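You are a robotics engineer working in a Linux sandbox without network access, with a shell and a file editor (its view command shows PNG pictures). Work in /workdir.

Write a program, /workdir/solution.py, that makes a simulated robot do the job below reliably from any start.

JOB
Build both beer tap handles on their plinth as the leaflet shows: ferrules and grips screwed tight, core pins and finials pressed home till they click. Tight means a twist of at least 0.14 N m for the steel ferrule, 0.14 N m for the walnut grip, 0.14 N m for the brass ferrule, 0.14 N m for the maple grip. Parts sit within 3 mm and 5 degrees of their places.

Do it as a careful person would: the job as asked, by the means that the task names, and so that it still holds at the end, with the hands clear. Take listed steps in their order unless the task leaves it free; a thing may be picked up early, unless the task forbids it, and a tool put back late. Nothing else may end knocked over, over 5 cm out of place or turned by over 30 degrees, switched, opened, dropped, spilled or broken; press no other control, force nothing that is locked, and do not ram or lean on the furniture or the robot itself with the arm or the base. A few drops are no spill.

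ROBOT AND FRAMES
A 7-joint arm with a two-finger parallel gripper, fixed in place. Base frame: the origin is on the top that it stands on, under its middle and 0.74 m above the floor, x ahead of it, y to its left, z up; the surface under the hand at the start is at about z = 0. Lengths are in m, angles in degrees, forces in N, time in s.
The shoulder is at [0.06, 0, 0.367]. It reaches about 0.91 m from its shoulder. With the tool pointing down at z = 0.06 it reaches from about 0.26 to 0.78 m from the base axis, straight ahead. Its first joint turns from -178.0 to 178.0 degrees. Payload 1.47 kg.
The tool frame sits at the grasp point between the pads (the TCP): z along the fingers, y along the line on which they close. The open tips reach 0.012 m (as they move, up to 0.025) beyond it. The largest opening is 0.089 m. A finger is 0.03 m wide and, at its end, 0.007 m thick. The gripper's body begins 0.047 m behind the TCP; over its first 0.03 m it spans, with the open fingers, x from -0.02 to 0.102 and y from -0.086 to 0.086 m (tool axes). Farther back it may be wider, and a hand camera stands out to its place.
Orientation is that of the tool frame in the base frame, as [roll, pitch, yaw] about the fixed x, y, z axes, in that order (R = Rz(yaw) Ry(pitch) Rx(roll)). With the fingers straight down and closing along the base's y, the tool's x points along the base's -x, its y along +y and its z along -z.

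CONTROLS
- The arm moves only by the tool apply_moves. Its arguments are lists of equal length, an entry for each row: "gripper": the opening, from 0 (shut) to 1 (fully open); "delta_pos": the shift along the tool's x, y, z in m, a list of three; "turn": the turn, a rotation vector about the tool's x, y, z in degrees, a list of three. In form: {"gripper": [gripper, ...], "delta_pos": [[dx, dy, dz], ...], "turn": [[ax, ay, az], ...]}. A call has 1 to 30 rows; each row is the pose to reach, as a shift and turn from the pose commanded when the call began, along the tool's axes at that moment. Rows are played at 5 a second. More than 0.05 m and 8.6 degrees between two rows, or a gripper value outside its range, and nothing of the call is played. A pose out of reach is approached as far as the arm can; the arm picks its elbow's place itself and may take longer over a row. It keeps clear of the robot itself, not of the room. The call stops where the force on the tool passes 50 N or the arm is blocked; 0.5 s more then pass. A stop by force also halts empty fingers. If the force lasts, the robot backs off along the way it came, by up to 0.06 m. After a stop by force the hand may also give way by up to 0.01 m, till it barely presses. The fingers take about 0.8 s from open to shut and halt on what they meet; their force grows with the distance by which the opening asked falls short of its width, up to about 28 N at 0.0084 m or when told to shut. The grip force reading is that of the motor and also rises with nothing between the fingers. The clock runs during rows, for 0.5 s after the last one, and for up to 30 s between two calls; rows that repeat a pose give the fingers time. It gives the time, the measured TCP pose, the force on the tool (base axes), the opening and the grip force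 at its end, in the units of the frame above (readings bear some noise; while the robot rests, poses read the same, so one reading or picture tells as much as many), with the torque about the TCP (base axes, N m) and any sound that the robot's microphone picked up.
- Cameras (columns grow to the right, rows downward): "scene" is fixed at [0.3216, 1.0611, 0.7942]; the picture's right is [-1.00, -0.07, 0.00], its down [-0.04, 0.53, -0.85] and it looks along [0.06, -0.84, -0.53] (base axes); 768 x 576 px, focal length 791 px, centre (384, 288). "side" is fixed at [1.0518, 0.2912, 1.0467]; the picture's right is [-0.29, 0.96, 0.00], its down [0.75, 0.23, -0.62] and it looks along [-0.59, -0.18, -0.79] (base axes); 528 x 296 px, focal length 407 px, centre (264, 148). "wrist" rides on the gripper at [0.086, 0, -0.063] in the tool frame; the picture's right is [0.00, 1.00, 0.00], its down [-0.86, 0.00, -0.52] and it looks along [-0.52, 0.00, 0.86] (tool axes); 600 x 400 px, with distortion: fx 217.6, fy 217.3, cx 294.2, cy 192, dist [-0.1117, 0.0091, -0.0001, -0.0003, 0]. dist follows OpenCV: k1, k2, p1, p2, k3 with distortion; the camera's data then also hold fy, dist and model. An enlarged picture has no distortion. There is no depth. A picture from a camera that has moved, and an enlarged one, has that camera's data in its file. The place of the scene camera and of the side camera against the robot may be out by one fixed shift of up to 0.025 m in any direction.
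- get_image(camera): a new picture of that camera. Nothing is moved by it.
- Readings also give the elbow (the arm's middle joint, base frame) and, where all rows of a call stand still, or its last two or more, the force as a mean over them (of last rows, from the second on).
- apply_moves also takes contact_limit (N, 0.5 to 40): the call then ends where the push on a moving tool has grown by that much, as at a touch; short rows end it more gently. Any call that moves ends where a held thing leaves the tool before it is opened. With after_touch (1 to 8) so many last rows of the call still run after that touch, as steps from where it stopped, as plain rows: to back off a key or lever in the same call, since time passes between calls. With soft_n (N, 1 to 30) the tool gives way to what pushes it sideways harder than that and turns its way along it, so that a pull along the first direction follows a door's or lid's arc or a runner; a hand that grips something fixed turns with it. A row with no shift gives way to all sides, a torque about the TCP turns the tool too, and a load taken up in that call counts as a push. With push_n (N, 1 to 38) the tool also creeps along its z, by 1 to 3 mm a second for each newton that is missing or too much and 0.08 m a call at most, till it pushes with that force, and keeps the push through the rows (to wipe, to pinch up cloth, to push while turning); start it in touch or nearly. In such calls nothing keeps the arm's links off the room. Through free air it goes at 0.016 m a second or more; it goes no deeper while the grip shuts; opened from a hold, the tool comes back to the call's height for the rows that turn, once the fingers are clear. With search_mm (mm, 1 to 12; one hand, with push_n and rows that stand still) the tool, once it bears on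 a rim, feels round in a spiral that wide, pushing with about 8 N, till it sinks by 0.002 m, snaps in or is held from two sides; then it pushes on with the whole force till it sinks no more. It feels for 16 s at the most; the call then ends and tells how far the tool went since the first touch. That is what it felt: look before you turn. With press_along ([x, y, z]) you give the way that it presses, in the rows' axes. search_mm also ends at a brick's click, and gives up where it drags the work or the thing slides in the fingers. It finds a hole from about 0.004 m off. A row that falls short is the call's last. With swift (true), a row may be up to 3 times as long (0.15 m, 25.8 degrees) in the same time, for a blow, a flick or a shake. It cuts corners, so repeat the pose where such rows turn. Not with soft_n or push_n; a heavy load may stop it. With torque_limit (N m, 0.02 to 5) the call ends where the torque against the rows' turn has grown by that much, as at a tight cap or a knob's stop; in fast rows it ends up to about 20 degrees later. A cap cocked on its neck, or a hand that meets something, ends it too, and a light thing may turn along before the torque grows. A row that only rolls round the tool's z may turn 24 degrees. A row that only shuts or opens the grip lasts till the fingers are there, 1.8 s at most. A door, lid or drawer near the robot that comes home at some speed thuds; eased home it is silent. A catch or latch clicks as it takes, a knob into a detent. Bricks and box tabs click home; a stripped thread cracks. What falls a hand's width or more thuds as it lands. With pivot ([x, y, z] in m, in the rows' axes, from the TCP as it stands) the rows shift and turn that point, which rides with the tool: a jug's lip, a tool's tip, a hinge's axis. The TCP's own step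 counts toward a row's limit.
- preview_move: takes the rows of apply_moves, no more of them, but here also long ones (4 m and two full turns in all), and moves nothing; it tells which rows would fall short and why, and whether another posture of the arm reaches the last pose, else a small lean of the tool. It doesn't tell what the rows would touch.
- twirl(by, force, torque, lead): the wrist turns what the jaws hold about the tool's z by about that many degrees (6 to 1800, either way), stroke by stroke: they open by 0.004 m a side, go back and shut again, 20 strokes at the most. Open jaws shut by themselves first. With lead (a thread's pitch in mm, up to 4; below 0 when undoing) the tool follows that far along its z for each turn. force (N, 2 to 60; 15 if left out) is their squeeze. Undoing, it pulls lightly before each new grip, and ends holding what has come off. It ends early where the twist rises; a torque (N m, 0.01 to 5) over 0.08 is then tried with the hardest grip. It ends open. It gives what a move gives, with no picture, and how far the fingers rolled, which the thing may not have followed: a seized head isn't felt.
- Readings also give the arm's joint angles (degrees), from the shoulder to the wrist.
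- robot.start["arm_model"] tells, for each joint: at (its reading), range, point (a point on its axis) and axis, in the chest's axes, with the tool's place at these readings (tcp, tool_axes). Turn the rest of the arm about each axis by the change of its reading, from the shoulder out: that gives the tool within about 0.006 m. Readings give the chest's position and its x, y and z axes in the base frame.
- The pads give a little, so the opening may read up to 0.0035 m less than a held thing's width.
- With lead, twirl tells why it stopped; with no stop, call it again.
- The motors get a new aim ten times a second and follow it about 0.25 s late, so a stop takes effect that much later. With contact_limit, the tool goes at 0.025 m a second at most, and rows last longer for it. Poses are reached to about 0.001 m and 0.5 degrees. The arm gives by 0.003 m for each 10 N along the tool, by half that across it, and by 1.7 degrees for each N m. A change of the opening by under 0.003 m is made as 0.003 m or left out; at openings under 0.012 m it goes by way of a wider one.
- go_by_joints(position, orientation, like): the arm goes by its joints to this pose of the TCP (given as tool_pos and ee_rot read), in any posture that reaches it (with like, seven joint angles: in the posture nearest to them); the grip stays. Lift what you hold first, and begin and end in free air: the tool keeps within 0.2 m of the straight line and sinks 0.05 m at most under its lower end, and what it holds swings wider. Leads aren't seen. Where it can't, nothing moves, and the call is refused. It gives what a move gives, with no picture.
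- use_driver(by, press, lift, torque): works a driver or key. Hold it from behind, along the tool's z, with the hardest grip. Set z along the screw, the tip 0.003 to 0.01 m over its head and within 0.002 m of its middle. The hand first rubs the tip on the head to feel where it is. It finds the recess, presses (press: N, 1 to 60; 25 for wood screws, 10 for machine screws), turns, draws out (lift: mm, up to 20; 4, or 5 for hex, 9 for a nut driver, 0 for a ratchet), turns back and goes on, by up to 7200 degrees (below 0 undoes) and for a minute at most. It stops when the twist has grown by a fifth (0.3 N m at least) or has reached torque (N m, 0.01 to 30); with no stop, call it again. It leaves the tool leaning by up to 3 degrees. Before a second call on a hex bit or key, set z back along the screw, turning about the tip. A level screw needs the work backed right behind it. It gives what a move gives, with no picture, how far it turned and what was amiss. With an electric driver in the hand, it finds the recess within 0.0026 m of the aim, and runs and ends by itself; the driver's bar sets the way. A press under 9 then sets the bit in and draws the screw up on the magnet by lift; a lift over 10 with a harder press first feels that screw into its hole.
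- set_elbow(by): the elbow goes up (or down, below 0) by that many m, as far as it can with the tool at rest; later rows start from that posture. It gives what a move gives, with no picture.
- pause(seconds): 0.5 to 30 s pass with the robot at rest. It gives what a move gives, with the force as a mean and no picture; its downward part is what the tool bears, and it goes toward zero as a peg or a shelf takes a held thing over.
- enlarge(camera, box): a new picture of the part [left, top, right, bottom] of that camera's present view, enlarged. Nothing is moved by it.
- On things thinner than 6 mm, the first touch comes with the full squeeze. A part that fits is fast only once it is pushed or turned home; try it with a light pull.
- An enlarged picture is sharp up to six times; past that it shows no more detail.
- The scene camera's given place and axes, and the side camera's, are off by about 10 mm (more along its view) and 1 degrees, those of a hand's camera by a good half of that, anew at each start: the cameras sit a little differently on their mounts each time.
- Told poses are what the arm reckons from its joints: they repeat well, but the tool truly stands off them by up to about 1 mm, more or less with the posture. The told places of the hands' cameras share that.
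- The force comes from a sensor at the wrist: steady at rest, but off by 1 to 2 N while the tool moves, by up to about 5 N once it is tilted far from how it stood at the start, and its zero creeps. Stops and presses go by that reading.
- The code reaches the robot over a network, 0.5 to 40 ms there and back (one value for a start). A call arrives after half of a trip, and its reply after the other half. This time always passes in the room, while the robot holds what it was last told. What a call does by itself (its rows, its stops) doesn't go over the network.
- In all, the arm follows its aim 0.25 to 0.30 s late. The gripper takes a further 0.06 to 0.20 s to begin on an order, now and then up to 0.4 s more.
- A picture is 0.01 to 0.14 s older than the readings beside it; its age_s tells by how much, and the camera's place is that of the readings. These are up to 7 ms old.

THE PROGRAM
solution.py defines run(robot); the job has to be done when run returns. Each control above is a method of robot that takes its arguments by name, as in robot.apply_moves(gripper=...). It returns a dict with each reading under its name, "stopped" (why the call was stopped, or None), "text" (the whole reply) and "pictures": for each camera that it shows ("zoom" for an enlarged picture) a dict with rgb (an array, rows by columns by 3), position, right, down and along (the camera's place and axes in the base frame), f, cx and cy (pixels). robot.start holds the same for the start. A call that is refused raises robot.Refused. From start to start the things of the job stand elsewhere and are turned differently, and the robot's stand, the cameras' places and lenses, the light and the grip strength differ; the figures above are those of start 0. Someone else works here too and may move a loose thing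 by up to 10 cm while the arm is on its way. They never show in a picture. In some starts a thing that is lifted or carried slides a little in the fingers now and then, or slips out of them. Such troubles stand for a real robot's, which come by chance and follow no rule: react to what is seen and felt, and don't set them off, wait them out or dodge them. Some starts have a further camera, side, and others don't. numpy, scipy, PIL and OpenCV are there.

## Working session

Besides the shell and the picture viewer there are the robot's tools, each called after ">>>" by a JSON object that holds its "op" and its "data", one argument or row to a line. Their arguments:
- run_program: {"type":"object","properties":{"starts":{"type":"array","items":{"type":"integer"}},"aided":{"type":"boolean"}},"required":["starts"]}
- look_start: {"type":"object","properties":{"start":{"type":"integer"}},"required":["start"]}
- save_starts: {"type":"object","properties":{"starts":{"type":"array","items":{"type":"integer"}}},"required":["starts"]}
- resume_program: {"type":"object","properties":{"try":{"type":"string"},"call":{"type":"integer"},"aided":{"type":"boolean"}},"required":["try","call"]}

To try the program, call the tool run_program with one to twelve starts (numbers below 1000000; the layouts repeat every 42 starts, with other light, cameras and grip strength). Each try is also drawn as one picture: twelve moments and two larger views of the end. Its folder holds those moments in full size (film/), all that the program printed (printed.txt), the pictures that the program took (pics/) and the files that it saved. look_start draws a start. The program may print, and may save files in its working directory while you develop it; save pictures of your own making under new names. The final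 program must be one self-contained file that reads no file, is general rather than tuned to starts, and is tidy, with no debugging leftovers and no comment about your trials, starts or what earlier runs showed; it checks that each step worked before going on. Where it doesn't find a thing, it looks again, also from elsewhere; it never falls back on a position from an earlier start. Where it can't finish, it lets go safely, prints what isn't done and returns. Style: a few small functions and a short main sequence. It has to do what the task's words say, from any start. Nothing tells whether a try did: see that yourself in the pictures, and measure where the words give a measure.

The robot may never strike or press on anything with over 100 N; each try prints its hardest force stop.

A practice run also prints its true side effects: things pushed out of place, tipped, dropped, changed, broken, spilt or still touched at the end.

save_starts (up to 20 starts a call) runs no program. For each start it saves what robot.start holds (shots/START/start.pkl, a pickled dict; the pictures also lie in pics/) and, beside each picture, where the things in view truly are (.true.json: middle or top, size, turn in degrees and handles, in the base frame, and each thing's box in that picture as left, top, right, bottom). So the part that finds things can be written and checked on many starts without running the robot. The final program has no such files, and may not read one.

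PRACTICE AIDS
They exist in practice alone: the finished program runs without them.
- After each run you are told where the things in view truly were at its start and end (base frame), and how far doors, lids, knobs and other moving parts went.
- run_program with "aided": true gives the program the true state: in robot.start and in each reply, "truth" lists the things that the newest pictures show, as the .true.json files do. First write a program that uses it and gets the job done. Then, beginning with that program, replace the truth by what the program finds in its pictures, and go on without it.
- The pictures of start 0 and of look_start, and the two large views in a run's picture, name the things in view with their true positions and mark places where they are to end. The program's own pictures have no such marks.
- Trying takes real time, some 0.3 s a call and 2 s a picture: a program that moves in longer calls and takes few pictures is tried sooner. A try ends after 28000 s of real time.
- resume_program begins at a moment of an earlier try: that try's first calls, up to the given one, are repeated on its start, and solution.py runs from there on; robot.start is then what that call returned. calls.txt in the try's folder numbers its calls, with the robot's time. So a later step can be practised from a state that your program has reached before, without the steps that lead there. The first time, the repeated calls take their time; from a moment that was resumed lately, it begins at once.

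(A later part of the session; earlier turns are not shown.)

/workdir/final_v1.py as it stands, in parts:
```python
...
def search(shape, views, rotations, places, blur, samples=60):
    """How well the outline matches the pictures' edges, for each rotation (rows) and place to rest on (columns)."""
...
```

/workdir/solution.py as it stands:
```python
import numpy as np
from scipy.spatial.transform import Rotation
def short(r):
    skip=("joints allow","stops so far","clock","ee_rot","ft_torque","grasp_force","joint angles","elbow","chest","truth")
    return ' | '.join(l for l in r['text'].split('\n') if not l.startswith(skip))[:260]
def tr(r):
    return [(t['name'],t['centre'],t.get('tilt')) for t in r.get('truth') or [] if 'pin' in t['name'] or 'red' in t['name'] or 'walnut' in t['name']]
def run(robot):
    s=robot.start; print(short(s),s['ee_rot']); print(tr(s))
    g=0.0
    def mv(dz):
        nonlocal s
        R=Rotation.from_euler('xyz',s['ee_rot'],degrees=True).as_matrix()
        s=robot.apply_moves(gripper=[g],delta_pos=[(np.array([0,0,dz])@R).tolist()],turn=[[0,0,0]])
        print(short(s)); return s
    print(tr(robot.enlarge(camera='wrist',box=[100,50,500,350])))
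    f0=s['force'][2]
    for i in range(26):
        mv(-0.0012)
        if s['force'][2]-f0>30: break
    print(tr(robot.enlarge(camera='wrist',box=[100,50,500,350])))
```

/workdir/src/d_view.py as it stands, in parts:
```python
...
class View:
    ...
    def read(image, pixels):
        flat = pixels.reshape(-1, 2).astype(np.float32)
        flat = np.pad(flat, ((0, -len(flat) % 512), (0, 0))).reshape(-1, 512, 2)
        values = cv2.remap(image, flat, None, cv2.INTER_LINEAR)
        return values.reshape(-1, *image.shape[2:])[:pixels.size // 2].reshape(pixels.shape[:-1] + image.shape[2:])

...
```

>>> {"op": "resume_program", "data": {
  "try": "044_start108",
  "call": 884,
  "aided": true
}}

```text
start 108: the program ran to its end; ended at 994 s after 28 calls; force stops 0; side effects: tap pin a is still touched; picture: runs/045_start108/film.png
truly, at the start (base frame, m): red collar middle [0.278, 0.475, 0.02], turned -18.0 degrees; white collar middle [0.115, 0.489, 0.014], turned 84.0 degrees; wooden barrel middle [0.318, 0.668, 0.021], turned -172.0 degrees; black collar middle [0.36, 0.01, 0.02], turned 47.0 degrees; blue collar middle [0.44, 0.155, 0.006], turned -77.0 degrees; wooden hop cone middle [0.366, 0.117, 0.035], turned 135.0 degrees; steel ferrule middle [0.2, 0.41, 0.013], turned 92.0 degrees; walnut grip middle [0.417, 0.302, 0.016], turned -52.0 degrees; steel core pin middle [0.344, 0.522, 0.063], turned 89.0 degrees; steel finial middle [0.407, 0.409, 0.015], turned -131.0 degrees; brass ferrule middle [0.354, -0.063, 0.013], turned 94.0 degrees; maple grip middle [0.262, 0.161, 0.015], turned 54.0 degrees; brass core pin middle [0.35, 0.058, 0.063], turned 82.0 degrees; brass finial middle [0.141, 0.316, 0.016], turned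 129.0 degrees; barrel handle rack middle [0.246, 0.524, 0.02], turned -91.0 degrees
truly, at the end (base frame, m): red collar middle [0.278, 0.474, 0.02], turned -18.0 degrees; white collar middle [0.115, 0.49, 0.014], turned 83.0 degrees; wooden barrel middle [0.318, 0.668, 0.021], turned -172.0 degrees; black collar middle [0.36, 0.01, 0.02], turned 47.0 degrees; blue collar middle [0.44, 0.155, 0.006], turned -77.0 degrees; wooden hop cone middle [0.366, 0.117, 0.035], turned 135.0 degrees; steel ferrule middle [0.23, 0.305, 0.013], turned 116.0 degrees; walnut grip middle [0.331, 0.255, 0.038], turned -103.0 degrees; steel core pin middle [0.306, 0.332, 0.116], turned 82.0 degrees; steel finial middle [0.407, 0.409, 0.015], turned -131.0 degrees; brass ferrule middle [0.126, -0.045, 0.013], turned 144.0 degrees; maple grip middle [0.166, 0.2, 0.016], turned -91.0 degrees; brass core pin middle [0.35, 0.058, 0.063], turned 82.0 degrees; brass finial middle [0.141, 0.316, 0.016], turned 129.0 degrees; barrel handle rack middle [0.246, 0.523, 0.02], turned -91.0 degrees; tap handle leaflet middle [0.576, 0.28, 0.133], turned -90.0 degrees
, 0.063], 0)]
[('red collar', [0.278, 0.474, 0.02], 7), ('walnut grip', [0.331, 0.255, 0.038], 85), ('steel core pin', [0.305, 0.332, 0.148], 0), ('brass core pin', [0.35, 0.058, 0.063], 0)]
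tool_pos: [0.3041, 0.3308, 0.1699] | force: [0.0, 0.7, -0.5] | grip_width: 0.0099
tool_pos: [0.3045, 0.3307, 0.1688] | force: [-0.3, 0.6, -0.1] | grip_width: 0.0099
tool_pos: [0.3044, 0.331, 0.1676] | force: [0.1, 0.4, -0.6] | grip_width: 0.0099
tool_pos: [0.3045, 0.331, 0.1661] | force: [0.1, 0.3, -0.5] | grip_width: 0.0099
tool_pos: [0.3046, 0.331, 0.1648] | force: [0.1, 0.8, -0.5] | grip_width: 0.0099
tool_pos: [0.3044, 0.3311, 0.1636] | force: [-0.1, 0.4, -0.4] | grip_width: 0.0099
tool_pos: [0.3047, 0.3309, 0.1625] | force: [0.0, 0.6, -0.5] | grip_width: 0.0099
tool_pos: [0.3047, 0.3309, 0.1623] | force: [0.0, 0.6, -0.5] | grip_width: 0.0099
tool_pos: [0.3047, 0.3312, 0.1607] | force: [-0.1, 0.7, -0.3] | grip_width: 0.0099
tool_pos: [0.3047, 0.3311, 0.1593] | force: [0.0, 1.0, -0.7] | grip_width: 0.0099
tool_pos: [0.3046, 0.3311, 0.1578] | force: [-0.1, 0.8, -0.6] | grip_width: 0.0099
tool_pos: [0.3045, 0.3311, 0.1564] | force: [0.3, 0.6, -0.2] | grip_width: 0.0099
tool_pos: [0.3044, 0.3311, 0.1554] | force: [0.1, 0.4, -0.5] | grip_width: 0.0099
tool_pos: [0.3044, 0.3307, 0.154] | force: [0.2, 0.4, -0.5] | grip_width: 0.0099
tool_pos: [0.3044, 0.331, 0.153] | force: [0.0, 0.4, -0.4] | grip_width: 0.0099
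tool_pos: [0.3043, 0.3308, 0.1516] | force: [0.0, 0.2, -0.4] | grip_width: 0.0099
tool_pos: [0.3049, 0.3313, 0.151] | force: [0.0, 0.6, -0.1] | grip_width: 0.0099
tool_pos: [0.3046, 0.3312, 0.1498] | force: [0.0, 0.5, -0.6] | grip_width: 0.0099
tool_pos: [0.3044, 0.3312, 0.1485] | force: [-0.1, 0.4, -0.6] | grip_width: 0.0099
tool_pos: [0.3044, 0.3311, 0.1471] | force: [-0.1, 0.5, -0.7] | grip_width: 0.0099
tool_pos: [0.3044, 0.3311, 0.1459] | force: [0.0, 0.8, 0.0] | grip_width: 0.0099
tool_pos: [0.3042, 0.3309, 0.1446] | force: [0.2, 0.6, -0.5] | grip_width: 0.0099
tool_pos: [0.3042, 0.3309, 0.1432] | force: [0.0, 0.4, -0.3] | grip_width: 0.0099
tool_pos: [0.3052, 0.3312, 0.1421] | force: [0.0, 0.1, -0.6] | grip_width: 0.0099
tool_pos: [0.3051, 0.3314, 0.1409] | force: [-0.1, 0.2, -0.6] | grip_width: 0.0099
tool_pos: [0.3051, 0.3315, 0.1399] | force: [-0.1, 0.1, -0.7] | grip_width: 0.0099
[('red collar', [0.278, 0.474, 0.02], 7), ('walnut grip', [0.331, 0.255, 0.038], 85), ('steel core pin', [0.306, 0.332, 0.116], 0), ('brass core pin', [0.35, 0.058, 0.063], 0)]
```

```bash
cd /workdir && cp final_v1.py solution.py && python3 - <<'EOF'
import glob,re,collections
import numpy as np
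H=collections.defaultdict(list)
for f in sorted(glob.glob('runs/0[2-4]*_start*/events.txt')):
    for l in open(f):
        m=re.search(r'on handle off \[(.*?)\] (.*?) at \[(.*?)\].* err \[(.*?)\]',l)
        if m and ('pin' in m[2] or 'finial' in m[2]):
            p=np.array(m[3].split(),float); e=np.array(m[4].split(),float)
            H[m[2]].append((round((p-e)[2]),f.split('/')[1],l.split()[0],p[2]))
for k,v in H.items():
    print(k,collections.Counter(x[0] for x in v))
    mode=collections.Counter(x[0] for x in v).most_common(1)[0][0]
    print('  ',[x for x in v if x[0]!=mode][:20])
    print('   measured',np.percentile([x[3] for x in v if x[0]==mode],[0,5,50,95,100]))
EOF
ls runs/044_start108/pics | sed -n '700,720p'; cat runs/044_start108/pics/$(ls runs/044_start108/pics | grep json | sed -n '300p')
```

```text
steel pin Counter({142: 62, 141: 13, 143: 9, 5: 6})
   [(5, '022_start15', '647', np.float64(139.0)), (5, '022_start15', '763', np.float64(158.5)), (5, '022_start9', '1032', np.float64(152.2)), (5, '022_start9', '1050', np.float64(157.8)), (5, '022_start9', '1068', np.float64(158.3)), (5, '022_start9', '1086', np.float64(158.3)), (141, '024_start6', '421', np.float64(139.1)), (141, '026_start21', '447', np.float64(141.3)), (141, '026_start28', '483', np.float64(140.2)), (141, '026_start5', '513', np.float64(141.9)), (141, '028_start17', '514', np.float64(141.9)), (141, '029_start1', '637', np.float64(141.7)), (141, '030_start11', '563', np.float64(141.5)), (143, '034_start19', '466', np.float64(142.3)), (143, '034_start24', '444', np.float64(142.7)), (141, '034_start26', '625', np.float64(141.7)), (143, '035_start31', '441', np.float64(142.4)), (143, '035_start34', '522', np.float64(141.0)), (143, '035_start36', '472', np.float64(142.9)), (141, '038_start41',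 '418', np.float64(141.5))]
   measured [139.3  140.31 142.1  143.19 144.2 ]
brass pin Counter({142: 56, 141: 13, 143: 7, 152: 1})
   [(141, '024_start27', '571', np.float64(139.8)), (152, '024_start6', '1578', np.float64(150.1)), (143, '028_start12', '539', np.float64(142.7)), (141, '028_start30', '548', np.float64(141.4)), (143, '029_start1', '681', np.float64(143.3)), (143, '029_start18', '514', np.float64(142.3)), (141, '030_start15', '485', np.float64(141.1)), (141, '030_start4', '654', np.float64(141.1)), (141, '034_start4', '593', np.float64(141.3)), (141, '035_start34', '560', np.float64(141.7)), (141, '035_start35', '534', np.float64(141.4)), (143, '035_start36', '516', np.float64(142.6)), (141, '038_start34', '610', np.float64(141.0)), (141, '039_start84', '515', np.float64(142.0)), (143, '039_start87', '488', np.float64(142.5)), (143, '041_start93', '458', np.float64(143.3)), (143, '042_start124', '509', np.float64(142.2)), (141, '042_start95', '476', np.float64(141.1)), (141, '042_start97', '564', np.float64(141.1)), (141, '042_start99', '542', np.float64(141.8))]
   measured [139.3  140.25 141.9  142.7  142.9 ]
steel finial Counter({191: 83, 14: 5})
   [(14, '022_start0', '732', np.float64(187.1)), (14, '022_start0', '748', np.float64(193.0)), (14, '022_start0', '764', np.float64(192.5)), (14, '022_start0', '780', np.float64(193.2)), (14, '022_start0', '832', np.float64(187.3))]
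   measured [189.8  190.61 191.2  191.7  192.3 ]
brass finial Counter({193: 92, 192: 8, 194: 1})
   [(194, '023_start13', '806', np.float64(191.0)), (192, '024_start6', '2144', np.float64(191.6)), (192, '024_start6', '2220', np.float64(192.0)), (192, '024_start6', '2300', np.float64(191.7)), (192, '024_start6', '2373', np.float64(191.4)), (192, '024_start6', '2449', np.float64(191.9)), (192, '024_start6', '2522', np.float64(191.1)), (192, '024_start6', '2598', np.float64(191.8)), (192, '024_start6', '2673', np.float64(191.2))]
   measured [188.7   190.21  193.    193.845 194.5  ]
258_zoom.png
272_zoom.json
272_zoom.png
275_zoom.json
275_zoom.png
277_zoom.json
277_zoom.png
281_zoom.json
281_zoom.png
307_zoom.json
307_zoom.png
309_zoom.json
309_zoom.png
311_zoom.json
311_zoom.png
315_zoom.json
315_zoom.png
332_zoom.json
332_zoom.png
334_zoom.json
334_zoom.png
{"position": [0.4384, 0.4441, 0.3655], "right": [0.7588, -0.6513, -0.0001], "down": [-0.5248, -0.6116, 0.592], "along": [-0.3856, -0.4492, -0.8059], "f": 1247.1, "cx": 415.1, "cy": 232.5, "age_s": 0.046}
```

```bash
cd /workdir && grep -n "press" runs/043_start100/log.txt | head -50 | cut -c1-250
```

```text
641:598 press mv1   t 1171.5 [0.3685, 0.3073, 0.173] [180.0, 0.0, 45.0] F [0.4, -0.2, -2.3] Tz 0.0 q [53, 8, -8, 135, 2, 36, -2] w 0.0099 | 
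642:599 press mv1   t 1172.2 [0.3687, 0.3076, 0.1729] [180.0, 0.2, 45.0] F [-0.2, -1.1, 0.3] Tz -0.01 q [53, 8, -8, 135, 2, 37, -2] w 0.0099 | 
643:600 press mv1   t 1173.0 [0.3687, 0.3076, 0.1729] [180.0, 0.1, 45.0] F [-0.3, -1.3, 3.4] Tz -0.01 q [53, 8, -8, 135, 2, 37, -2] w 0.0099 | 
644:601 press mv1   t 1173.7 [0.3688, 0.3076, 0.1723] [180.0, 0.1, 45.0] F [-0.5, -1.3, 4.2] Tz 0.0 q [53, 8, -8, 135, 2, 36, -2] w 0.0099 | 
645:602 press mv1   t 1174.5 [0.3682, 0.3072, 0.1709] [-180.0, -0.4, 45.0] F [0.1, -1.5, 4.2] Tz 0.0 q [53, 8, -8, 136, 2, 35, -2] w 0.0099 | 
646:603 press mv1   t 1175.2 [0.3686, 0.3078, 0.1703] [179.9, 0.1, 45.0] F [-1.0, -1.4, 6.2] Tz 0.0 q [53, 9, -8, 135, 2, 36, -1] w 0.0099 | 
647:604 press mv1   t 1175.9 [0.3688, 0.3079, 0.1699] [179.9, 0.0, 45.0] F [-1.3, -1.4, 8.1] Tz 0.01 q [53, 9, -8, 135, 2, 36, -1] w 0.0099 | 
648:605 press mv1   t 1176.7 [0.3687, 0.3077, 0.1698] [179.9, -0.1, 45.0] F [-1.0, -0.8, 8.2] Tz 0.01 q [53, 9, -8, 136, 2, 36, -2] w 0.0099 | 
649:606 press mv1   t 1177.4 [0.3688, 0.3078, 0.1696] [179.9, -0.1, 45.0] F [-1.3, -0.9, 9.7] Tz 0.01 q [53, 9, -8, 136, 2, 36, -2] w 0.0099 | 
650:607 press mv1   t 1178.1 [0.3689, 0.3075, 0.1691] [-179.7, -0.4, 45.0] F [0.8, -0.6, 10.7] Tz 0.01 q [52, 9, -8, 136, 2, 35, -2] w 0.0099 | 
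651:608 press mv1   t 1178.9 [0.3691, 0.3082, 0.1689] [-180.0, 0.0, 45.0] F [0.3, -0.8, 12.1] Tz 0.0 q [53, 9, -8, 135, 2, 36, -2] w 0.0099 | 
652:609 press mv1   t 1179.6 [0.3691, 0.3081, 0.1687] [-180.0, 0.0, 45.0] F [0.1, -0.9, 13.9] Tz 0.01 q [53, 9, -8, 135, 2, 36, -2] w 0.0099 | 
653:610 press mv1   t 1180.3 [0.3689, 0.3079, 0.1682] [-180.0, -0.2, 45.0] F [0.4, -0.2, 15.3] Tz 0.01 q [53, 9, -8, 136, 2, 35, -2] w 0.0099 | 
654:611 press mv1   t 1181.1 [0.3687, 0.3075, 0.168] [-179.9, -0.5, 45.0] F [0.7, 0.7, 16.4] Tz 0.01 q [53, 9, -8, 136, 2, 35, -2] w 0.0099 | 
655:612 press mv1   t 1181.8 [0.3683, 0.3072, 0.1648] [179.8, 0.0, 45.1] F [1.6, 1.9, 12.3] Tz 0.0 q [53, 9, -8, 136, 2, 35, -1] w 0.0099 | heard: snap
656:613 press mv1   t 1182.5 [0.368, 0.3067, 0.1646] [-180.0, 0.2, 45.1] F [2.1, 1.3, 9.2] Tz 0.0 q [52, 9, -8, 136, 2, 35, -2] w 0.0099 | 
657:614 press mv1   t 1183.3 [0.3678, 0.3067, 0.1646] [-180.0, 0.3, 45.1] F [2.8, 1.6, 5.8] Tz 0.0 q [52, 9, -8, 136, 2, 35, -2] w 0.0099 | 
658:615 press mv1   t 1184.0 [0.3676, 0.3067, 0.1645] [179.9, 0.1, 44.7] F [3.4, 2.2, 2.1] Tz 0.03 q [53, 9, -8, 136, 2, 35, -1] w 0.0099 | 
659:616 press mv1   t 1184.8 [0.3678, 0.3064, 0.1646] [-179.8, 0.3, 44.6] F [3.2, 2.4, -1.3] Tz -0.01 q [52, 9, -8, 136, 2, 35, -2] w 0.0099 | 
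660:617 press mv1   t 1185.5 [0.3678, 0.3064, 0.1646] [-179.8, 0.2, 45.1] F [1.2, 0.6, -2.0] Tz -0.02 q [52, 9, -8, 136, 2, 35, -2] w 0.0099 | 
661:618 press mv1   t 1186.2 [0.3678, 0.307, 0.1646] [179.8, 0.4, 45.1] F [-0.4, -0.7, -1.7] Tz 0.02 q [53, 10, -8, 136, 2, 36, -1] w 0.0099 | 
662:619 press mv1   t 1187.0 [0.3682, 0.3069, 0.1646] [-180.0, 0.2, 45.2] F [-1.8, -0.5, -4.0] Tz 0.0 q [52, 9, -8, 136, 2, 35, -2] w 0.0099 | 
663:620 press mv1   t 1187.7 [0.3688, 0.3075, 0.1647] [-179.9, 0.0, 45.1] F [-0.7, -1.5, -4.5] Tz 0.0 q [52, 10, -7, 136, 2, 35, -2] w 0.0099 | 
690:644 press mv1   t 1221.7 [0.4719, 0.3072, 0.1762] [179.8, -0.2, 37.1] F [1.2, -0.7, 0.4] Tz 0.01 q [35, 20, 2, 118, -1, 42, 1] w 0.0099 | 
691:645 press mv1   t 1222.4 [0.4724, 0.307, 0.1762] [-179.8, 0.0, 37.1] F [0.8, -1.4, 2.7] Tz 0.01 q [34, 20, 2, 118, -1, 42, 0] w 0.0099 | 
692:646 press mv1   t 1223.1 [0.4725, 0.3073, 0.1759] [-179.8, 0.1, 37.1] F [0.0, -1.7, 4.7] Tz 0.01 q [34, 20, 2, 117, -1, 42, 0] w 0.0099 | 
693:647 press mv1   t 1223.8 [0.4722, 0.3077, 0.1737] [179.7, 0.0, 37.2] F [-0.4, -1.2, 4.1] Tz 0.01 q [35, 20, 2, 118, -2, 42, 1] w 0.0099 | 
694:648 press mv1   t 1224.6 [0.4723, 0.3073, 0.1734] [180.0, 0.0, 36.7] F [0.3, -1.2, 4.2] Tz 0.01 q [34, 20, 2, 118, -1, 42, 1] w 0.0099 | 
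695:649 press mv1   t 1225.3 [0.4725, 0.3071, 0.1718] [180.0, 0.0, 37.3] F [0.4, -0.6, 4.1] Tz 0.0 q [34, 21, 2, 118, -1, 42, 0] w 0.0099 | 
696:650 press mv1   t 1226.0 [0.4726, 0.3071, 0.1715] [180.0, 0.0, 37.3] F [0.1, -0.9, 5.3] Tz 0.01 q [34, 21, 2, 118, -1, 42, 0] w 0.0099 | 
697:651 press mv1   t 1226.8 [0.4721, 0.3073, 0.1709] [180.0, -0.1, 36.8] F [-0.5, -1.2, 7.1] Tz 0.01 q [34, 21, 2, 118, -1, 42, 1] w 0.0099 | 
698:652 press mv1   t 1227.5 [0.4723, 0.3073, 0.1705] [180.0, -0.1, 36.8] F [-1.1, -1.6, 8.9] Tz 0.01 q [34, 21, 2, 118, -1, 41, 1] w 0.0099 | 
699:653 press mv1   t 1228.2 [0.4727, 0.3076, 0.1705] [-180.0, -0.2, 37.4] F [-1.2, -1.7, 9.4] Tz 0.01 q [34, 21, 2, 118, -1, 41, 0] w 0.0099 | 
700:654 press mv1   t 1229.0 [0.4732, 0.3075, 0.1702] [-179.8, 0.1, 37.4] F [-0.3, -1.1, 10.3] Tz 0.01 q [34, 21, 3, 117, -1, 42, 0] w 0.0099 | 
701:655 press mv1   t 1229.7 [0.4729, 0.3076, 0.1699] [180.0, 0.1, 37.0] F [0.4, -1.0, 11.4] Tz 0.01 q [34, 21, 2, 117, -1, 42, 1] w 0.0099 | 
702:656 press mv1   t 1230.5 [0.4724, 0.3073, 0.1698] [-180.0, -0.5, 37.0] F [0.2, -0.4, 12.3] Tz 0.01 q [34, 21, 2, 118, -1, 41, 1] w 0.0099 | 
703:657 press mv1   t 1231.2 [0.4727, 0.3074, 0.1695] [-179.9, -0.2, 37.1] F [0.4, -0.2, 13.6] Tz 0.01 q [34, 21, 2, 118, -1, 41, 0] w 0.0099 | 
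704:658 press mv1   t 1231.9 [0.4728, 0.308, 0.1688] [179.7, -0.1, 37.2] F [-0.1, 0.1, 15.6] Tz 0.01 q [35, 21, 2, 118, -2, 41, 1] w 0.0099 | 
705:659 press mv1   t 1232.7 [0.4722, 0.307, 0.1663] [180.0, 0.0, 37.0] F [1.8, 1.7, 12.2] Tz 0.0 q [34, 21, 2, 118, -1, 41, 1] w 0.0099 | heard: snap
706:660 press mv1   t 1233.4 [0.4718, 0.3067, 0.166] [180.0, 0.3, 36.9] F [2.2, 1.0, 9.0] Tz 0.01 q [34, 21, 2, 118, -1, 41, 1] w 0.0099 | 
707:661 press mv1   t 1234.1 [0.4714, 0.3061, 0.166] [-179.8, 0.2, 37.4] F [2.5, 1.2, 6.4] Tz 0.0 q [34, 21, 3, 118, -1, 41, 0] w 0.0099 | 
708:662 press mv1   t 1234.9 [0.4713, 0.3062, 0.166] [-179.9, 0.3, 37.1] F [1.8, 1.3, 3.5] Tz 0.03 q [34, 21, 2, 118, -1, 41, 0] w 0.0099 | 
709:663 press mv1   t 1235.6 [0.4713, 0.3064, 0.1659] [-180.0, 0.3, 37.1] F [0.4, -0.3, 3.8] Tz 0.01 q [34, 21, 2, 118, -1, 41, 0] w 0.0099 | 
710:664 press mv1   t 1236.3 [0.4714, 0.3068, 0.1659] [179.8, 0.4, 37.2] F [-1.2, 0.2, 0.2] Tz 0.02 q [34, 21, 2, 118, -2, 41, 1] w 0.0099 | 
711:665 press mv1   t 1237.1 [0.4719, 0.3067, 0.1659] [-179.9, 0.1, 36.7] F [-3.4, -0.6, 0.1] Tz 0.01 q [34, 21, 2, 118, -1, 41, 1] w 0.0099 | 
909:846 press mv1   t 1499.5 [0.369, 0.3077, 0.2083] [180.0, 0.0, 44.6] F [0.3, -0.2, 2.6] Tz 0.01 q [46, 4, -1, 134, 0, 42, 0] w 0.0288 | 
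910:847 press mv1   t 1500.3 [0.3685, 0.3074, 0.2082] [180.0, -0.2, 44.6] F [0.8, 0.2, 4.7] Tz 0.01 q [46, 4, -1, 134, 0, 42, 0] w 0.0288 | 
911:848 press mv1   t 1501.0 [0.3689, 0.3077, 0.2081] [180.0, -0.3, 44.7] F [-0.1, -0.2, 8.1] Tz 0.01 q [46, 4, -1, 134, 0, 42, 0] w 0.0288 | 
912:849 press mv1   t 1501.7 [0.3686, 0.3078, 0.2081] [179.9, -0.2, 44.6] F [0.3, -0.2, 9.5] Tz 0.01 q [46, 4, -1, 134, 0, 42, 0] w 0.0288 | 
913:850 press mv1   t 1502.5 [0.3694, 0.3079, 0.208] [-179.7, 0.0, 44.7] F [0.2, -0.4, 11.0] Tz 0.0 q [46, 4, -1, 134, 0, 42, 0] w 0.0288 | 
```

```bash
cd /workdir && python3 - <<'EOF'
import glob,re,collections,os
import numpy as np
rows=[]
for d in sorted(glob.glob('runs/0[2-4]*_start*')):
    if not os.path.exists(d+'/events.txt') or not os.path.exists(d+'/log.txt'): continue
    L=open(d+'/log.txt').read().split('\n')
    name=None
    for i,l in enumerate(L):
        m=re.match(r'## grasp (.*?) cost',l)
        if m: name=m[1]
        if 'left the tool' in l and not l.startswith('##'):
            m=re.search(r' t [\d.]+ \[(.*?)\]',l)
            if not m: continue
            p=np.array(m[1].split(','),float)*1000
            found=None
            for l2 in L[i:]:
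                m2=re.match(r'## inspect .*?: '+name+r' at \[(.*?)\].* m ([\d.]+) err \[(.*?)\]',l2)
                if m2:
                    found=np.array(m2[1].split(),float)-np.array(m2[3].split(),float); break
            rows.append((d[5:],name,l.split()[1][:18],l.split()[2][:12],p[2],None if found is None else np.hypot(*(found-p)[:2])))
for r in sorted(rows,key=lambda r:r[4]): print(*r[:4],'z %.0f'%r[4],'dist',None if r[5] is None else round(r[5]))
print(len(rows))
EOF
```

```text
035_start34 black collar set_down mv18 z 48 dist 39
038_start7 steel finial set_down mv1 z 66 dist 8
034_start26 steel ferrule take mv6 z 68 dist 14
022_start9 steel ferrule take mv6 z 69 dist None
030_start7 steel ferrule set_down mv20 z 70 dist 199
039_start88 brass ferrule set_down mv2 z 73 dist 110
030_start11 steel finial set_down mv18 z 80 dist 52
034_start20 brass ferrule set_down go_by_joints z 80 dist 84
038_start41 red collar set_down go_by_joints z 81 dist 59
029_start1 steel ferrule set_down go_by_joints z 81 dist 129
029_start2 brass ferrule take mv6 z 82 dist 20
030_start11 steel finial set_down mv10 z 83 dist 201
041_start89 brass ferrule take mv6 z 86 dist 42
024_start9 brass finial take mv5 z 90 dist 5
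041_start91 brass finial take mv5 z 91 dist 21
043_start100 maple grip take mv5 z 94 dist 30
023_start9 steel ferrule set_down mv20 z 96 dist 78
022_start1 brass ferrule set_down mv20 z 99 dist 77
034_start19 blue collar take mv5 z 102 dist 2
023_start7 steel finial set_down mv20 z 102 dist 94
041_start90 steel finial take mv5 z 102 dist 10
034_start29 walnut grip take mv6 z 103 dist 26
028_start30 black collar take mv5 z 103 dist 19
043_start103 red collar take mv5 z 103 dist 8
035_start35 steel ferrule take mv5 z 104 dist 15
039_start84 steel finial take mv5 z 104 dist 29
030_start8 brass ferrule take mv6 z 104 dist 45
038_start34 brass ferrule take mv6 z 105 dist 43
023_start15 brass finial take mv6 z 105 dist 105
029_start1 walnut grip set_down go_by_joints z 105 dist 57
023_start15 steel ferrule take mv6 z 105 dist 57
039_start90 steel ferrule take mv5 z 105 dist 152
039_start84 steel ferrule seat go_by_joints z 105 dist 8
029_start1 steel ferrule take mv6 z 105 dist 35
039_start84 steel ferrule take mv5 z 105 dist 12
034_start26 steel ferrule take mv6 z 105 dist 105
023_start9 steel ferrule take mv5 z 106 dist 36
034_start20 brass ferrule take mv5 z 106 dist 22
038_start34 maple grip take mv5 z 106 dist 71
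042_start96 brass ferrule seat go_by_joints z 106 dist 45
028_start23 brass finial take mv6 z 106 dist 6
039_start88 steel finial take mv5 z 106 dist 1
028_start30 maple grip take mv5 z 106 dist 84
030_start11 steel ferrule take mv5 z 106 dist 88
024_start9 steel ferrule seat mv1 z 106 dist 219
041_start89 steel ferrule take mv5 z 106 dist 48
022_start9 maple grip take mv6 z 107 dist 40
028_start35 walnut grip take mv5 z 107 dist 14
026_start23 brass ferrule take mv5 z 108 dist 83
026_start28 walnut grip take mv6 z 108 dist 7
023_start7 steel finial set_down go_by_joints z 108 dist 65
035_start36 brass ferrule take mv5 z 108 dist 34
041_start89 steel ferrule set_down mv2 z 109 dist 62
024_start23 walnut grip set_down mv7 z 110 dist 59
030_start8 barrel seat mv4 z 111 dist 6
043_start100 steel ferrule set_down mv20 z 113 dist 61
022_start15 steel ferrule seat go_by_joints z 113 dist 71
024_start23 steel ferrule set_down go_by_joints z 115 dist 164
043_start103 maple grip set_down go_by_joints z 119 dist 46
026_start14 maple grip take mv6 z 121 dist 42
026_start23 brass ferrule seat go_by_joints z 122 dist 28
029_start32 maple grip set_down go_by_joints z 123 dist 179
030_start8 walnut grip take mv6 z 129 dist 3
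028_start23 hop cone make_room/set_down mv3 z 170 dist 84
026_start30 brass ferrule set_down mv2 z 170 dist 141
042_start124 walnut grip set_down mv3 z 194 dist 49
041_start90 walnut grip seat mv2 z 200 dist 27
023_start9 brass ferrule set_down mv13 z 200 dist 459
026_start23 maple grip seat go_by_joints z 200 dist 6
023_start15 brass finial set_down mv3 z 201 dist 336
028_start33 brass ferrule set_down mv20 z 206 dist 93
038_start41 white collar seat go_by_joints z 207 dist 9
026_start21 brass pin seat go_by_joints z 224 dist 149
035_start34 maple grip seat go_by_joints z 227 dist 159
035_start37 red collar seat mv1 z 241 dist 82
038_start34 barrel seat go_by_joints z 250 dist 281
039_start84 steel finial seat mv4 z 256 dist 257
024_start9 barrel seat go_by_joints z 260 dist 46
029_start2 white collar seat go_by_joints z 261 dist 76
028_start35 red collar seat go_by_joints z 261 dist None
039_start84 brass finial seat go_by_joints z 262 dist 16
042_start94 white collar seat go_by_joints z 264 dist 12
042_start94 red collar seat go_by_joints z 268 dist 17
026_start28 black collar seat go_by_joints z 274 dist 17
037_start34 white collar seat go_by_joints z 280 dist 13
030_start8 red collar seat go_by_joints z 291 dist 78
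86
```

```bash
cd /workdir && md5sum solution.py final_v1.py
```

```text
82c4cbafb125d04e0d9628afa2e92941  solution.py
82c4cbafb125d04e0d9628afa2e92941  final_v1.py
```

>>> {"op": "run_program", "data": {
  "starts": [114,115,116,117,118,119,120]
}}

```text
start 114: the program ran to its end; ended at 1551 s after 799 calls; force stops 0; side effects: none; picture: runs/046_start114/film.png
truly, at the start (base frame, m): red collar middle [0.24, 0.363, 0.02], turned -172.0 degrees; white collar middle [0.168, 0.049, 0.006], turned -123.0 degrees; wooden barrel middle [0.296, 0.195, 0.021], turned -10.0 degrees; black collar middle [0.788, 0.357, 0.006], turned -63.0 degrees; blue collar middle [0.439, 0.214, 0.006], turned 90.0 degrees; wooden hop cone middle [0.419, 0.409, 0.021], turned -147.0 degrees; steel ferrule middle [0.077, 0.386, 0.013], turned -104.0 degrees; walnut grip middle [0.349, 0.218, 0.016], turned -106.0 degrees; steel core pin middle [0.178, 0.418, 0.063], turned -179.0 degrees; steel finial middle [0.362, 0.17, 0.015], turned -64.0 degrees; brass ferrule middle [0.555, 0.263, 0.013], turned 99.0 degrees; maple grip middle [0.786, 0.273, 0.016], turned -10.0 degrees; brass core pin middle [0.645, 0.4, 0.063], turned 180.0 degrees; brass finial middle [0.484, 0.385, 0.016], turned 69.0 degrees; tap handle leaflet middle [0.455, 0.574, 0.133], turned -1.0 degrees; hop handle rack middle [0.645, 0.302, 0.02], turned 0.0 degrees
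truly, at the end (base frame, m): red collar middle [0.368, 0.306, 0.116], turned -176.0 degrees; white collar middle [0.368, 0.306, 0.17], turned -120.0 degrees; wooden barrel middle [0.368, 0.306, 0.143], turned 15.0 degrees; black collar middle [0.473, 0.307, 0.116], turned -78.0 degrees; blue collar middle [0.473, 0.306, 0.17], turned 103.0 degrees; wooden hop cone middle [0.473, 0.306, 0.143], turned -158.0 degrees; steel ferrule middle [0.368, 0.307, 0.043], turned 129.0 degrees; walnut grip middle [0.368, 0.307, 0.079], turned 56.0 degrees; steel core pin middle [0.368, 0.306, 0.141], turned 173.0 degrees; steel finial middle [0.368, 0.306, 0.191], turned -43.0 degrees; brass ferrule middle [0.472, 0.307, 0.043], turned 169.0 degrees; maple grip middle [0.472, 0.307, 0.079], turned 164.0 degrees; brass core pin middle [0.472, 0.306, 0.141], turned -169.0 degrees; brass finial middle [0.472, 0.306, 0.193], turned 33.0 degrees; barrel handle rack middle [0.179, 0.32, 0.02], turned 1.0 degrees; tap handle leaflet middle [0.455, 0.574, 0.133], turned -1.0 degrees
Both tap handles are built.

start 115: the program ran to its end; ended at 10245 s after 6685 calls; force stops 0; side effects: none; picture: runs/046_start115/film.png
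truly, at the start (base frame, m): red collar middle [0.609, -0.123, 0.006], turned 65.0 degrees; white collar middle [0.398, 0.099, 0.02], turned -90.0 degrees; wooden barrel middle [0.262, 0.092, 0.021], turned 40.0 degrees; black collar middle [0.247, -0.371, 0.013], turned 124.0 degrees; blue collar middle [0.366, -0.197, 0.006], turned 8.0 degrees; wooden hop cone middle [0.294, -0.235, 0.021], turned -177.0 degrees; steel ferrule middle [0.273, -0.073, 0.013], turned 116.0 degrees; walnut grip middle [0.326, 0.027, 0.03], turned 15.0 degrees; steel core pin middle [0.508, -0.069, 0.063], turned 46.0 degrees; steel finial middle [0.313, 0.148, 0.015], turned -164.0 degrees; brass ferrule middle [0.189, -0.115, 0.013], turned 147.0 degrees; maple grip middle [0.033, -0.42, 0.016], turned -117.0 degrees; brass core pin middle [0.18, -0.385, 0.063], turned 45.0 degrees; brass finial middle [0.169, -0.223, 0.016], turned 0.0 degrees; tap handle leaflet middle [0.447, -0.365, 0.133], turned -134.0 degrees; barrel handle rack middle [0.437, -0.001, 0.02], turned -134.0 degrees
truly, at the end (base frame, m): red collar middle [0.311, -0.124, 0.116], turned 23.0 degrees; white collar middle [0.31, -0.123, 0.17], turned 170.0 degrees; wooden barrel middle [0.31, -0.123, 0.143], turned -11.0 degrees; black collar middle [0.237, -0.198, 0.116], turned 93.0 degrees; blue collar middle [0.238, -0.197, 0.17], turned 4.0 degrees; wooden hop cone middle [0.237, -0.198, 0.143], turned -172.0 degrees; steel ferrule middle [0.31, -0.124, 0.043], turned 96.0 degrees; walnut grip middle [0.31, -0.124, 0.079], turned 100.0 degrees; steel core pin middle [0.31, -0.123, 0.142], turned 30.0 degrees; steel finial middle [1.098, 0.167, 0.015], turned -89.0 degrees; brass ferrule middle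 [0.237, -0.197, 0.043], turned -115.0 degrees; maple grip middle [0.237, -0.197, 0.079], turned 61.0 degrees; brass core pin middle [0.237, -0.197, 0.143], turned 91.0 degrees; brass finial middle [0.169, -0.223, 0.016], turned 0.0 degrees; barrel handle rack middle [0.437, -0.001, 0.02], turned -134.0 degrees; tap handle leaflet middle [0.447, -0.365, 0.133], turned -134.0 degrees
steel finial: it slipped; trying again
steel finial: no place to look from; trying again
steel finial: no way to get the hand there; trying again
steel finial: no place to look from; trying again
steel finial: no place to look from; trying again
steel finial: no way to get the hand there; trying again
steel finial: the fingers did not get it; trying again
steel finial: it was not found; trying again
Stopped: the steel finial could not be fitted. Not done: steel finial, brass finial

start 116: the program ran to its end; ended at 641 s after 380 calls; force stops 0; side effects: none; picture: runs/046_start116/film.png
truly, at the start (base frame, m): red collar middle [0.31, -0.244, 0.006], turned -128.0 degrees; white collar middle [0.409, 0.205, 0.02], turned -138.0 degrees; wooden barrel middle [0.506, 0.101, 0.021], turned 108.0 degrees; black collar middle [0.446, -0.133, 0.006], turned 158.0 degrees; blue collar middle [0.554, 0.034, 0.006], turned 38.0 degrees; wooden hop cone middle [0.732, -0.267, 0.021], turned -116.0 degrees; steel ferrule middle [0.275, 0.054, 0.025], turned -123.0 degrees; walnut grip middle [0.615, -0.019, 0.016], turned -173.0 degrees; steel core pin middle [0.437, 0.161, 0.063], turned 136.0 degrees; steel finial middle [0.322, 0.2, 0.015], turned -45.0 degrees; brass ferrule middle [0.824, -0.245, 0.013], turned -28.0 degrees; maple grip middle [0.389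, -0.163, 0.016], turned 136.0 degrees; brass core pin middle [0.701, -0.166, 0.063], turned 138.0 degrees; brass finial middle [0.686, -0.103, 0.016], turned -58.0 degrees; barrel handle rack middle [0.369, 0.09, 0.02], turned -44.0 degrees; tap handle leaflet middle [0.695, 0.123, 0.133], turned -47.0 degrees
truly, at the end (base frame, m): red collar middle [0.31, -0.244, 0.006], turned -128.0 degrees; white collar middle [0.409, 0.205, 0.02], turned -138.0 degrees; wooden barrel middle [0.506, 0.101, 0.021], turned 108.0 degrees; black collar middle [0.446, -0.133, 0.006], turned 158.0 degrees; blue collar middle [0.554, 0.034, 0.006], turned 38.0 degrees; wooden hop cone middle [0.732, -0.267, 0.021], turned -116.0 degrees; steel ferrule middle [0.477, -0.043, 0.043], turned 108.0 degrees; walnut grip middle [0.615, -0.019, 0.016], turned -173.0 degrees; steel core pin middle [0.437, 0.161, 0.063], turned 136.0 degrees; steel finial middle [0.322, 0.2, 0.015], turned -45.0 degrees; brass ferrule middle [0.883, -0.214, 0.013], turned 105.0 degrees; maple grip middle [0.389, -0.163, 0.016], turned 136.0 degrees; brass core pin middle [0.701, -0.166, 0.063], turned 138.0 degrees; brass finial middle [0.686, -0.103, 0.016], turned -58.0 degrees; hop handle rack middle [0.636, -0.239, 0.02], turned -42.0 degrees
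brass ferrule: no way to get the hand there; trying again
brass ferrule: no way to get the hand there; trying again
brass ferrule: no way to get the hand there; trying again
brass ferrule: no way to get the hand there; trying again
brass ferrule: no way to get the hand there; trying again
brass ferrule: no way to get the hand there; trying again
brass ferrule: no way to get the hand there; trying again
brass ferrule: no way to get the hand there; trying again
Stopped: the brass ferrule could not be fitted. Not done: brass ferrule, walnut grip, maple grip, steel pin, brass pin, red collar, black collar, barrel, hop cone, white collar, blue collar, steel finial, brass finial

start 117: the program ran to its end; ended at 1590 s after 796 calls; force stops 1, the hardest at 50 N; side effects: none; picture: runs/046_start117/film.png
truly, at the start (base frame, m): red collar middle [0.4, -0.022, 0.02], turned 154.0 degrees; white collar middle [0.542, 0.062, 0.006], turned -150.0 degrees; wooden barrel middle [0.226, -0.009, 0.021], turned 113.0 degrees; black collar middle [0.334, -0.271, 0.006], turned 115.0 degrees; blue collar middle [0.177, -0.119, 0.006], turned 55.0 degrees; wooden hop cone middle [0.31, -0.035, 0.021], turned 63.0 degrees; steel ferrule middle [0.248, 0.072, 0.013], turned 44.0 degrees; walnut grip middle [0.394, -0.206, 0.016], turned 7.0 degrees; steel core pin middle [0.498, -0.067, 0.063], turned 45.0 degrees; steel finial middle [0.457, -0.166, 0.015], turned -130.0 degrees; brass ferrule middle [0.053, -0.307, 0.027], turned -7.0 degrees; maple grip middle [0.064, -0.464, 0.016], turned -152.0 degrees; brass core pin middle [0.137, -0.34, 0.063], turned 37.0 degrees; brass finial middle [0.266, -0.308, 0.016], turned 139.0 degrees; barrel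 handle rack middle [0.429, 0.002, 0.02], turned -135.0 degrees; tap handle leaflet middle [0.502, -0.324, 0.133], turned -135.0 degrees
truly, at the end (base frame, m): red collar middle [0.31, -0.124, 0.116], turned 132.0 degrees; white collar middle [0.31, -0.123, 0.17], turned 167.0 degrees; wooden barrel middle [0.31, -0.123, 0.143], turned 95.0 degrees; black collar middle [0.237, -0.197, 0.116], turned 164.0 degrees; blue collar middle [0.237, -0.197, 0.17], turned -33.0 degrees; wooden hop cone middle [0.237, -0.197, 0.143], turned -65.0 degrees; steel ferrule middle [0.31, -0.124, 0.043], turned 174.0 degrees; walnut grip middle [0.31, -0.124, 0.079], turned 72.0 degrees; steel core pin middle [0.31, -0.124, 0.141], turned 50.0 degrees; steel finial middle [0.31, -0.123, 0.191], turned 168.0 degrees; brass ferrule middle [0.237, -0.197, 0.043], turned 166.0 degrees; maple grip middle [0.237, -0.197, 0.079], turned 52.0 degrees; brass finial middle [0.237, -0.197, 0.193], turned 147.0 degrees; barrel handle rack middle [0.429, 0.002, 0.02], turned -135.0 degrees
blue collar: the arm met something; trying again
Both tap handles are built.

start 118: the program ran to its end; ended at 1829 s after 994 calls; force stops 0; side effects: none; picture: runs/046_start118/film.png
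truly, at the start (base frame, m): red collar middle [0.503, 0.525, 0.006], turned 26.0 degrees; white collar middle [0.202, 0.103, 0.006], turned -43.0 degrees; wooden barrel middle [0.176, 0.462, 0.021], turned 155.0 degrees; black collar middle [0.269, -0.134, 0.015], turned -55.0 degrees; blue collar middle [0.592, -0.046, 0.006], turned 156.0 degrees; wooden hop cone middle [0.374, 0.119, 0.021], turned -53.0 degrees; steel ferrule middle [0.379, 0.283, 0.013], turned 21.0 degrees; walnut grip middle [0.213, 0.172, 0.016], turned 161.0 degrees; steel core pin middle [0.423, 0.395, 0.063], turned 91.0 degrees; steel finial middle [0.337, 0.497, 0.015], turned -9.0 degrees; brass ferrule middle [0.159, 0.284, 0.013], turned 88.0 degrees; maple grip middle [0.39, 0.19, 0.016], turned -77.0 degrees; brass core pin middle [0.36, -0.029, 0.063], turned 105.0 degrees; brass finial middle [0.317, -0.094, 0.03], turned -136.0 degrees; tap handle leaflet middle [0.572, 0.222, 0.133], turned -91.0 degrees; hop handle rack middle [0.266, -0.055, 0.02], turned -75.0 degrees
truly, at the end (base frame, m): red collar middle [0.307, 0.232, 0.116], turned 30.0 degrees; white collar middle [0.307, 0.232, 0.17], turned -133.0 degrees; wooden barrel middle [0.307, 0.232, 0.143], turned 107.0 degrees; black collar middle [0.307, 0.128, 0.116], turned 44.0 degrees; blue collar middle [0.307, 0.128, 0.17], turned -32.0 degrees; wooden hop cone middle [0.307, 0.128, 0.143], turned -23.0 degrees; steel ferrule middle [0.307, 0.232, 0.043], turned 166.0 degrees; walnut grip middle [0.307, 0.232, 0.079], turned 82.0 degrees; steel core pin middle [0.307, 0.232, 0.141], turned 123.0 degrees; steel finial middle [0.307, 0.232, 0.191], turned -33.0 degrees; brass ferrule middle [0.307, 0.128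, 0.043], turned 128.0 degrees; maple grip middle [0.307, 0.128, 0.079], turned 96.0 degrees; brass core pin middle [0.307, 0.128, 0.141], turned 150.0 degrees; brass finial middle [0.307, 0.129, 0.193], turned -48.0 degrees; tap handle leaflet middle [0.572, 0.222, 0.133], turned -91.0 degrees; hop handle rack middle [0.266, -0.055, 0.02], turned -75.0 degrees
maple grip: it slipped; trying again
brass pin: it slipped; trying again
barrel: it slipped; trying again
Both tap handles are built.

start 119: the program ran to its end; ended at 1512 s after 757 calls; force stops 0; side effects: none; picture: runs/046_start119/film.png
truly, at the start (base frame, m): red collar middle [0.391, 0.153, 0.02], turned -77.0 degrees; white collar middle [0.294, 0.024, 0.006], turned -118.0 degrees; wooden barrel middle [0.325, -0.276, 0.021], turned 87.0 degrees; black collar middle [0.016, -0.362, 0.006], turned -37.0 degrees; blue collar middle [0.276, -0.46, 0.006], turned -93.0 degrees; wooden hop cone middle [0.208, -0.285, 0.034], turned 151.0 degrees; steel ferrule middle [0.605, -0.084, 0.013], turned -78.0 degrees; walnut grip middle [0.495, 0.089, 0.03], turned 9.0 degrees; steel core pin middle [0.471, 0.031, 0.063], turned 43.0 degrees; steel finial middle [0.443, -0.082, 0.015], turned 87.0 degrees; brass ferrule middle [0.348, -0.203, 0.013], turned 79.0 degrees; maple grip middle [0.2, -0.14, 0.016], turned 57.0 degrees; brass core pin middle [0.216, -0.35, 0.063], turned 45.0 degrees; brass finial middle [0.204, -0.023, 0.016], turned -41.0 degrees; hop handle rack middle [0.146, -0.281, 0.02], turned -135.0 degrees; tap handle leaflet middle [0.499, -0.315, 0.133], turned -135.0 degrees
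truly, at the end (base frame, m): red collar middle [0.346, -0.088, 0.116], turned -120.0 degrees; white collar middle [0.345, -0.088, 0.17], turned -153.0 degrees; wooden barrel middle [0.345, -0.088, 0.143], turned 176.0 degrees; black collar middle [0.273, -0.162, 0.116], turned 22.0 degrees; blue collar middle [0.273, -0.161, 0.17], turned -12.0 degrees; wooden hop cone middle [0.273, -0.162, 0.143], turned 172.0 degrees; steel ferrule middle [0.346, -0.088, 0.043], turned 80.0 degrees; walnut grip middle [0.346, -0.088, 0.079], turned 74.0 degrees; steel core pin middle [0.346, -0.088, 0.141], turned 43.0 degrees; steel finial middle [0.345, -0.088, 0.191], turned 85.0 degrees; brass ferrule middle [0.272, -0.162, 0.043], turned 75.0 degrees; maple grip middle [0.272, -0.162, 0.079], turned -68.0 degrees; brass core pin middle [0.272, -0.161, 0.141], turned 64.0 degrees; brass finial middle [0.272, -0.161, 0.193], turned -82.0 degrees; hop handle rack middle [0.146, -0.281, 0.02], turned -135.0 degrees; tap handle leaflet middle [0.499, -0.315, 0.133], turned -135.0 degrees
Both tap handles are built.

start 120: the program ran to its end; ended at 1511 s after 763 calls; force stops 0; side effects: none; picture: runs/046_start120/film.png
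truly, at the start (base frame, m): red collar middle [0.295, 0.33, 0.006], turned -33.0 degrees; white collar middle [0.112, 0.325, 0.02], turned 1.0 degrees; wooden barrel middle [0.367, 0.323, 0.021], turned -172.0 degrees; black collar middle [0.679, 0.164, 0.019], turned 54.0 degrees; blue collar middle [0.435, 0.297, 0.006], turned -51.0 degrees; wooden hop cone middle [0.4, 0.099, 0.021], turned -119.0 degrees; steel ferrule middle [0.319, 0.093, 0.013], turned -77.0 degrees; walnut grip middle [0.112, 0.275, 0.03], turned 86.0 degrees; steel core pin middle [0.18, 0.337, 0.063], turned 178.0 degrees; steel finial middle [0.23, 0.042, 0.015], turned 26.0 degrees; brass ferrule middle [0.721, 0.297, 0.013], turned -123.0 degrees; maple grip middle [0.523, 0.35, 0.015], turned 135.0 degrees; brass core pin middle [0.64, 0.218, 0.063], turned 179.0 degrees; brass finial middle [0.498, 0.142, 0.016], turned -69.0 degrees; tap handle leaflet middle [0.42, 0.476, 0.133], turned 0.0 degrees; hop handle rack middle [0.639, 0.12, 0.02], turned -1.0 degrees
truly, at the end (base frame, m): red collar middle [0.368, 0.207, 0.116], turned -15.0 degrees; white collar middle [0.368, 0.207, 0.17], turned -43.0 degrees; wooden barrel middle [0.368, 0.207, 0.143], turned -157.0 degrees; black collar middle [0.472, 0.207, 0.116], turned 95.0 degrees; blue collar middle [0.472, 0.206, 0.17], turned -61.0 degrees; wooden hop cone middle [0.472, 0.207, 0.143], turned -105.0 degrees; steel ferrule middle [0.368, 0.207, 0.043], turned -50.0 degrees; walnut grip middle [0.368, 0.207, 0.079], turned 135.0 degrees; steel core pin middle [0.368, 0.207, 0.141], turned 159.0 degrees; steel finial middle [0.368, 0.207, 0.191], turned 48.0 degrees; brass ferrule middle [0.472, 0.207, 0.043],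 turned 17.0 degrees; maple grip middle [0.472, 0.207, 0.079], turned 71.0 degrees; brass core pin middle [0.472, 0.206, 0.141], turned -178.0 degrees; brass finial middle [0.472, 0.206, 0.193], turned 35.0 degrees
Both tap handles are built.
```

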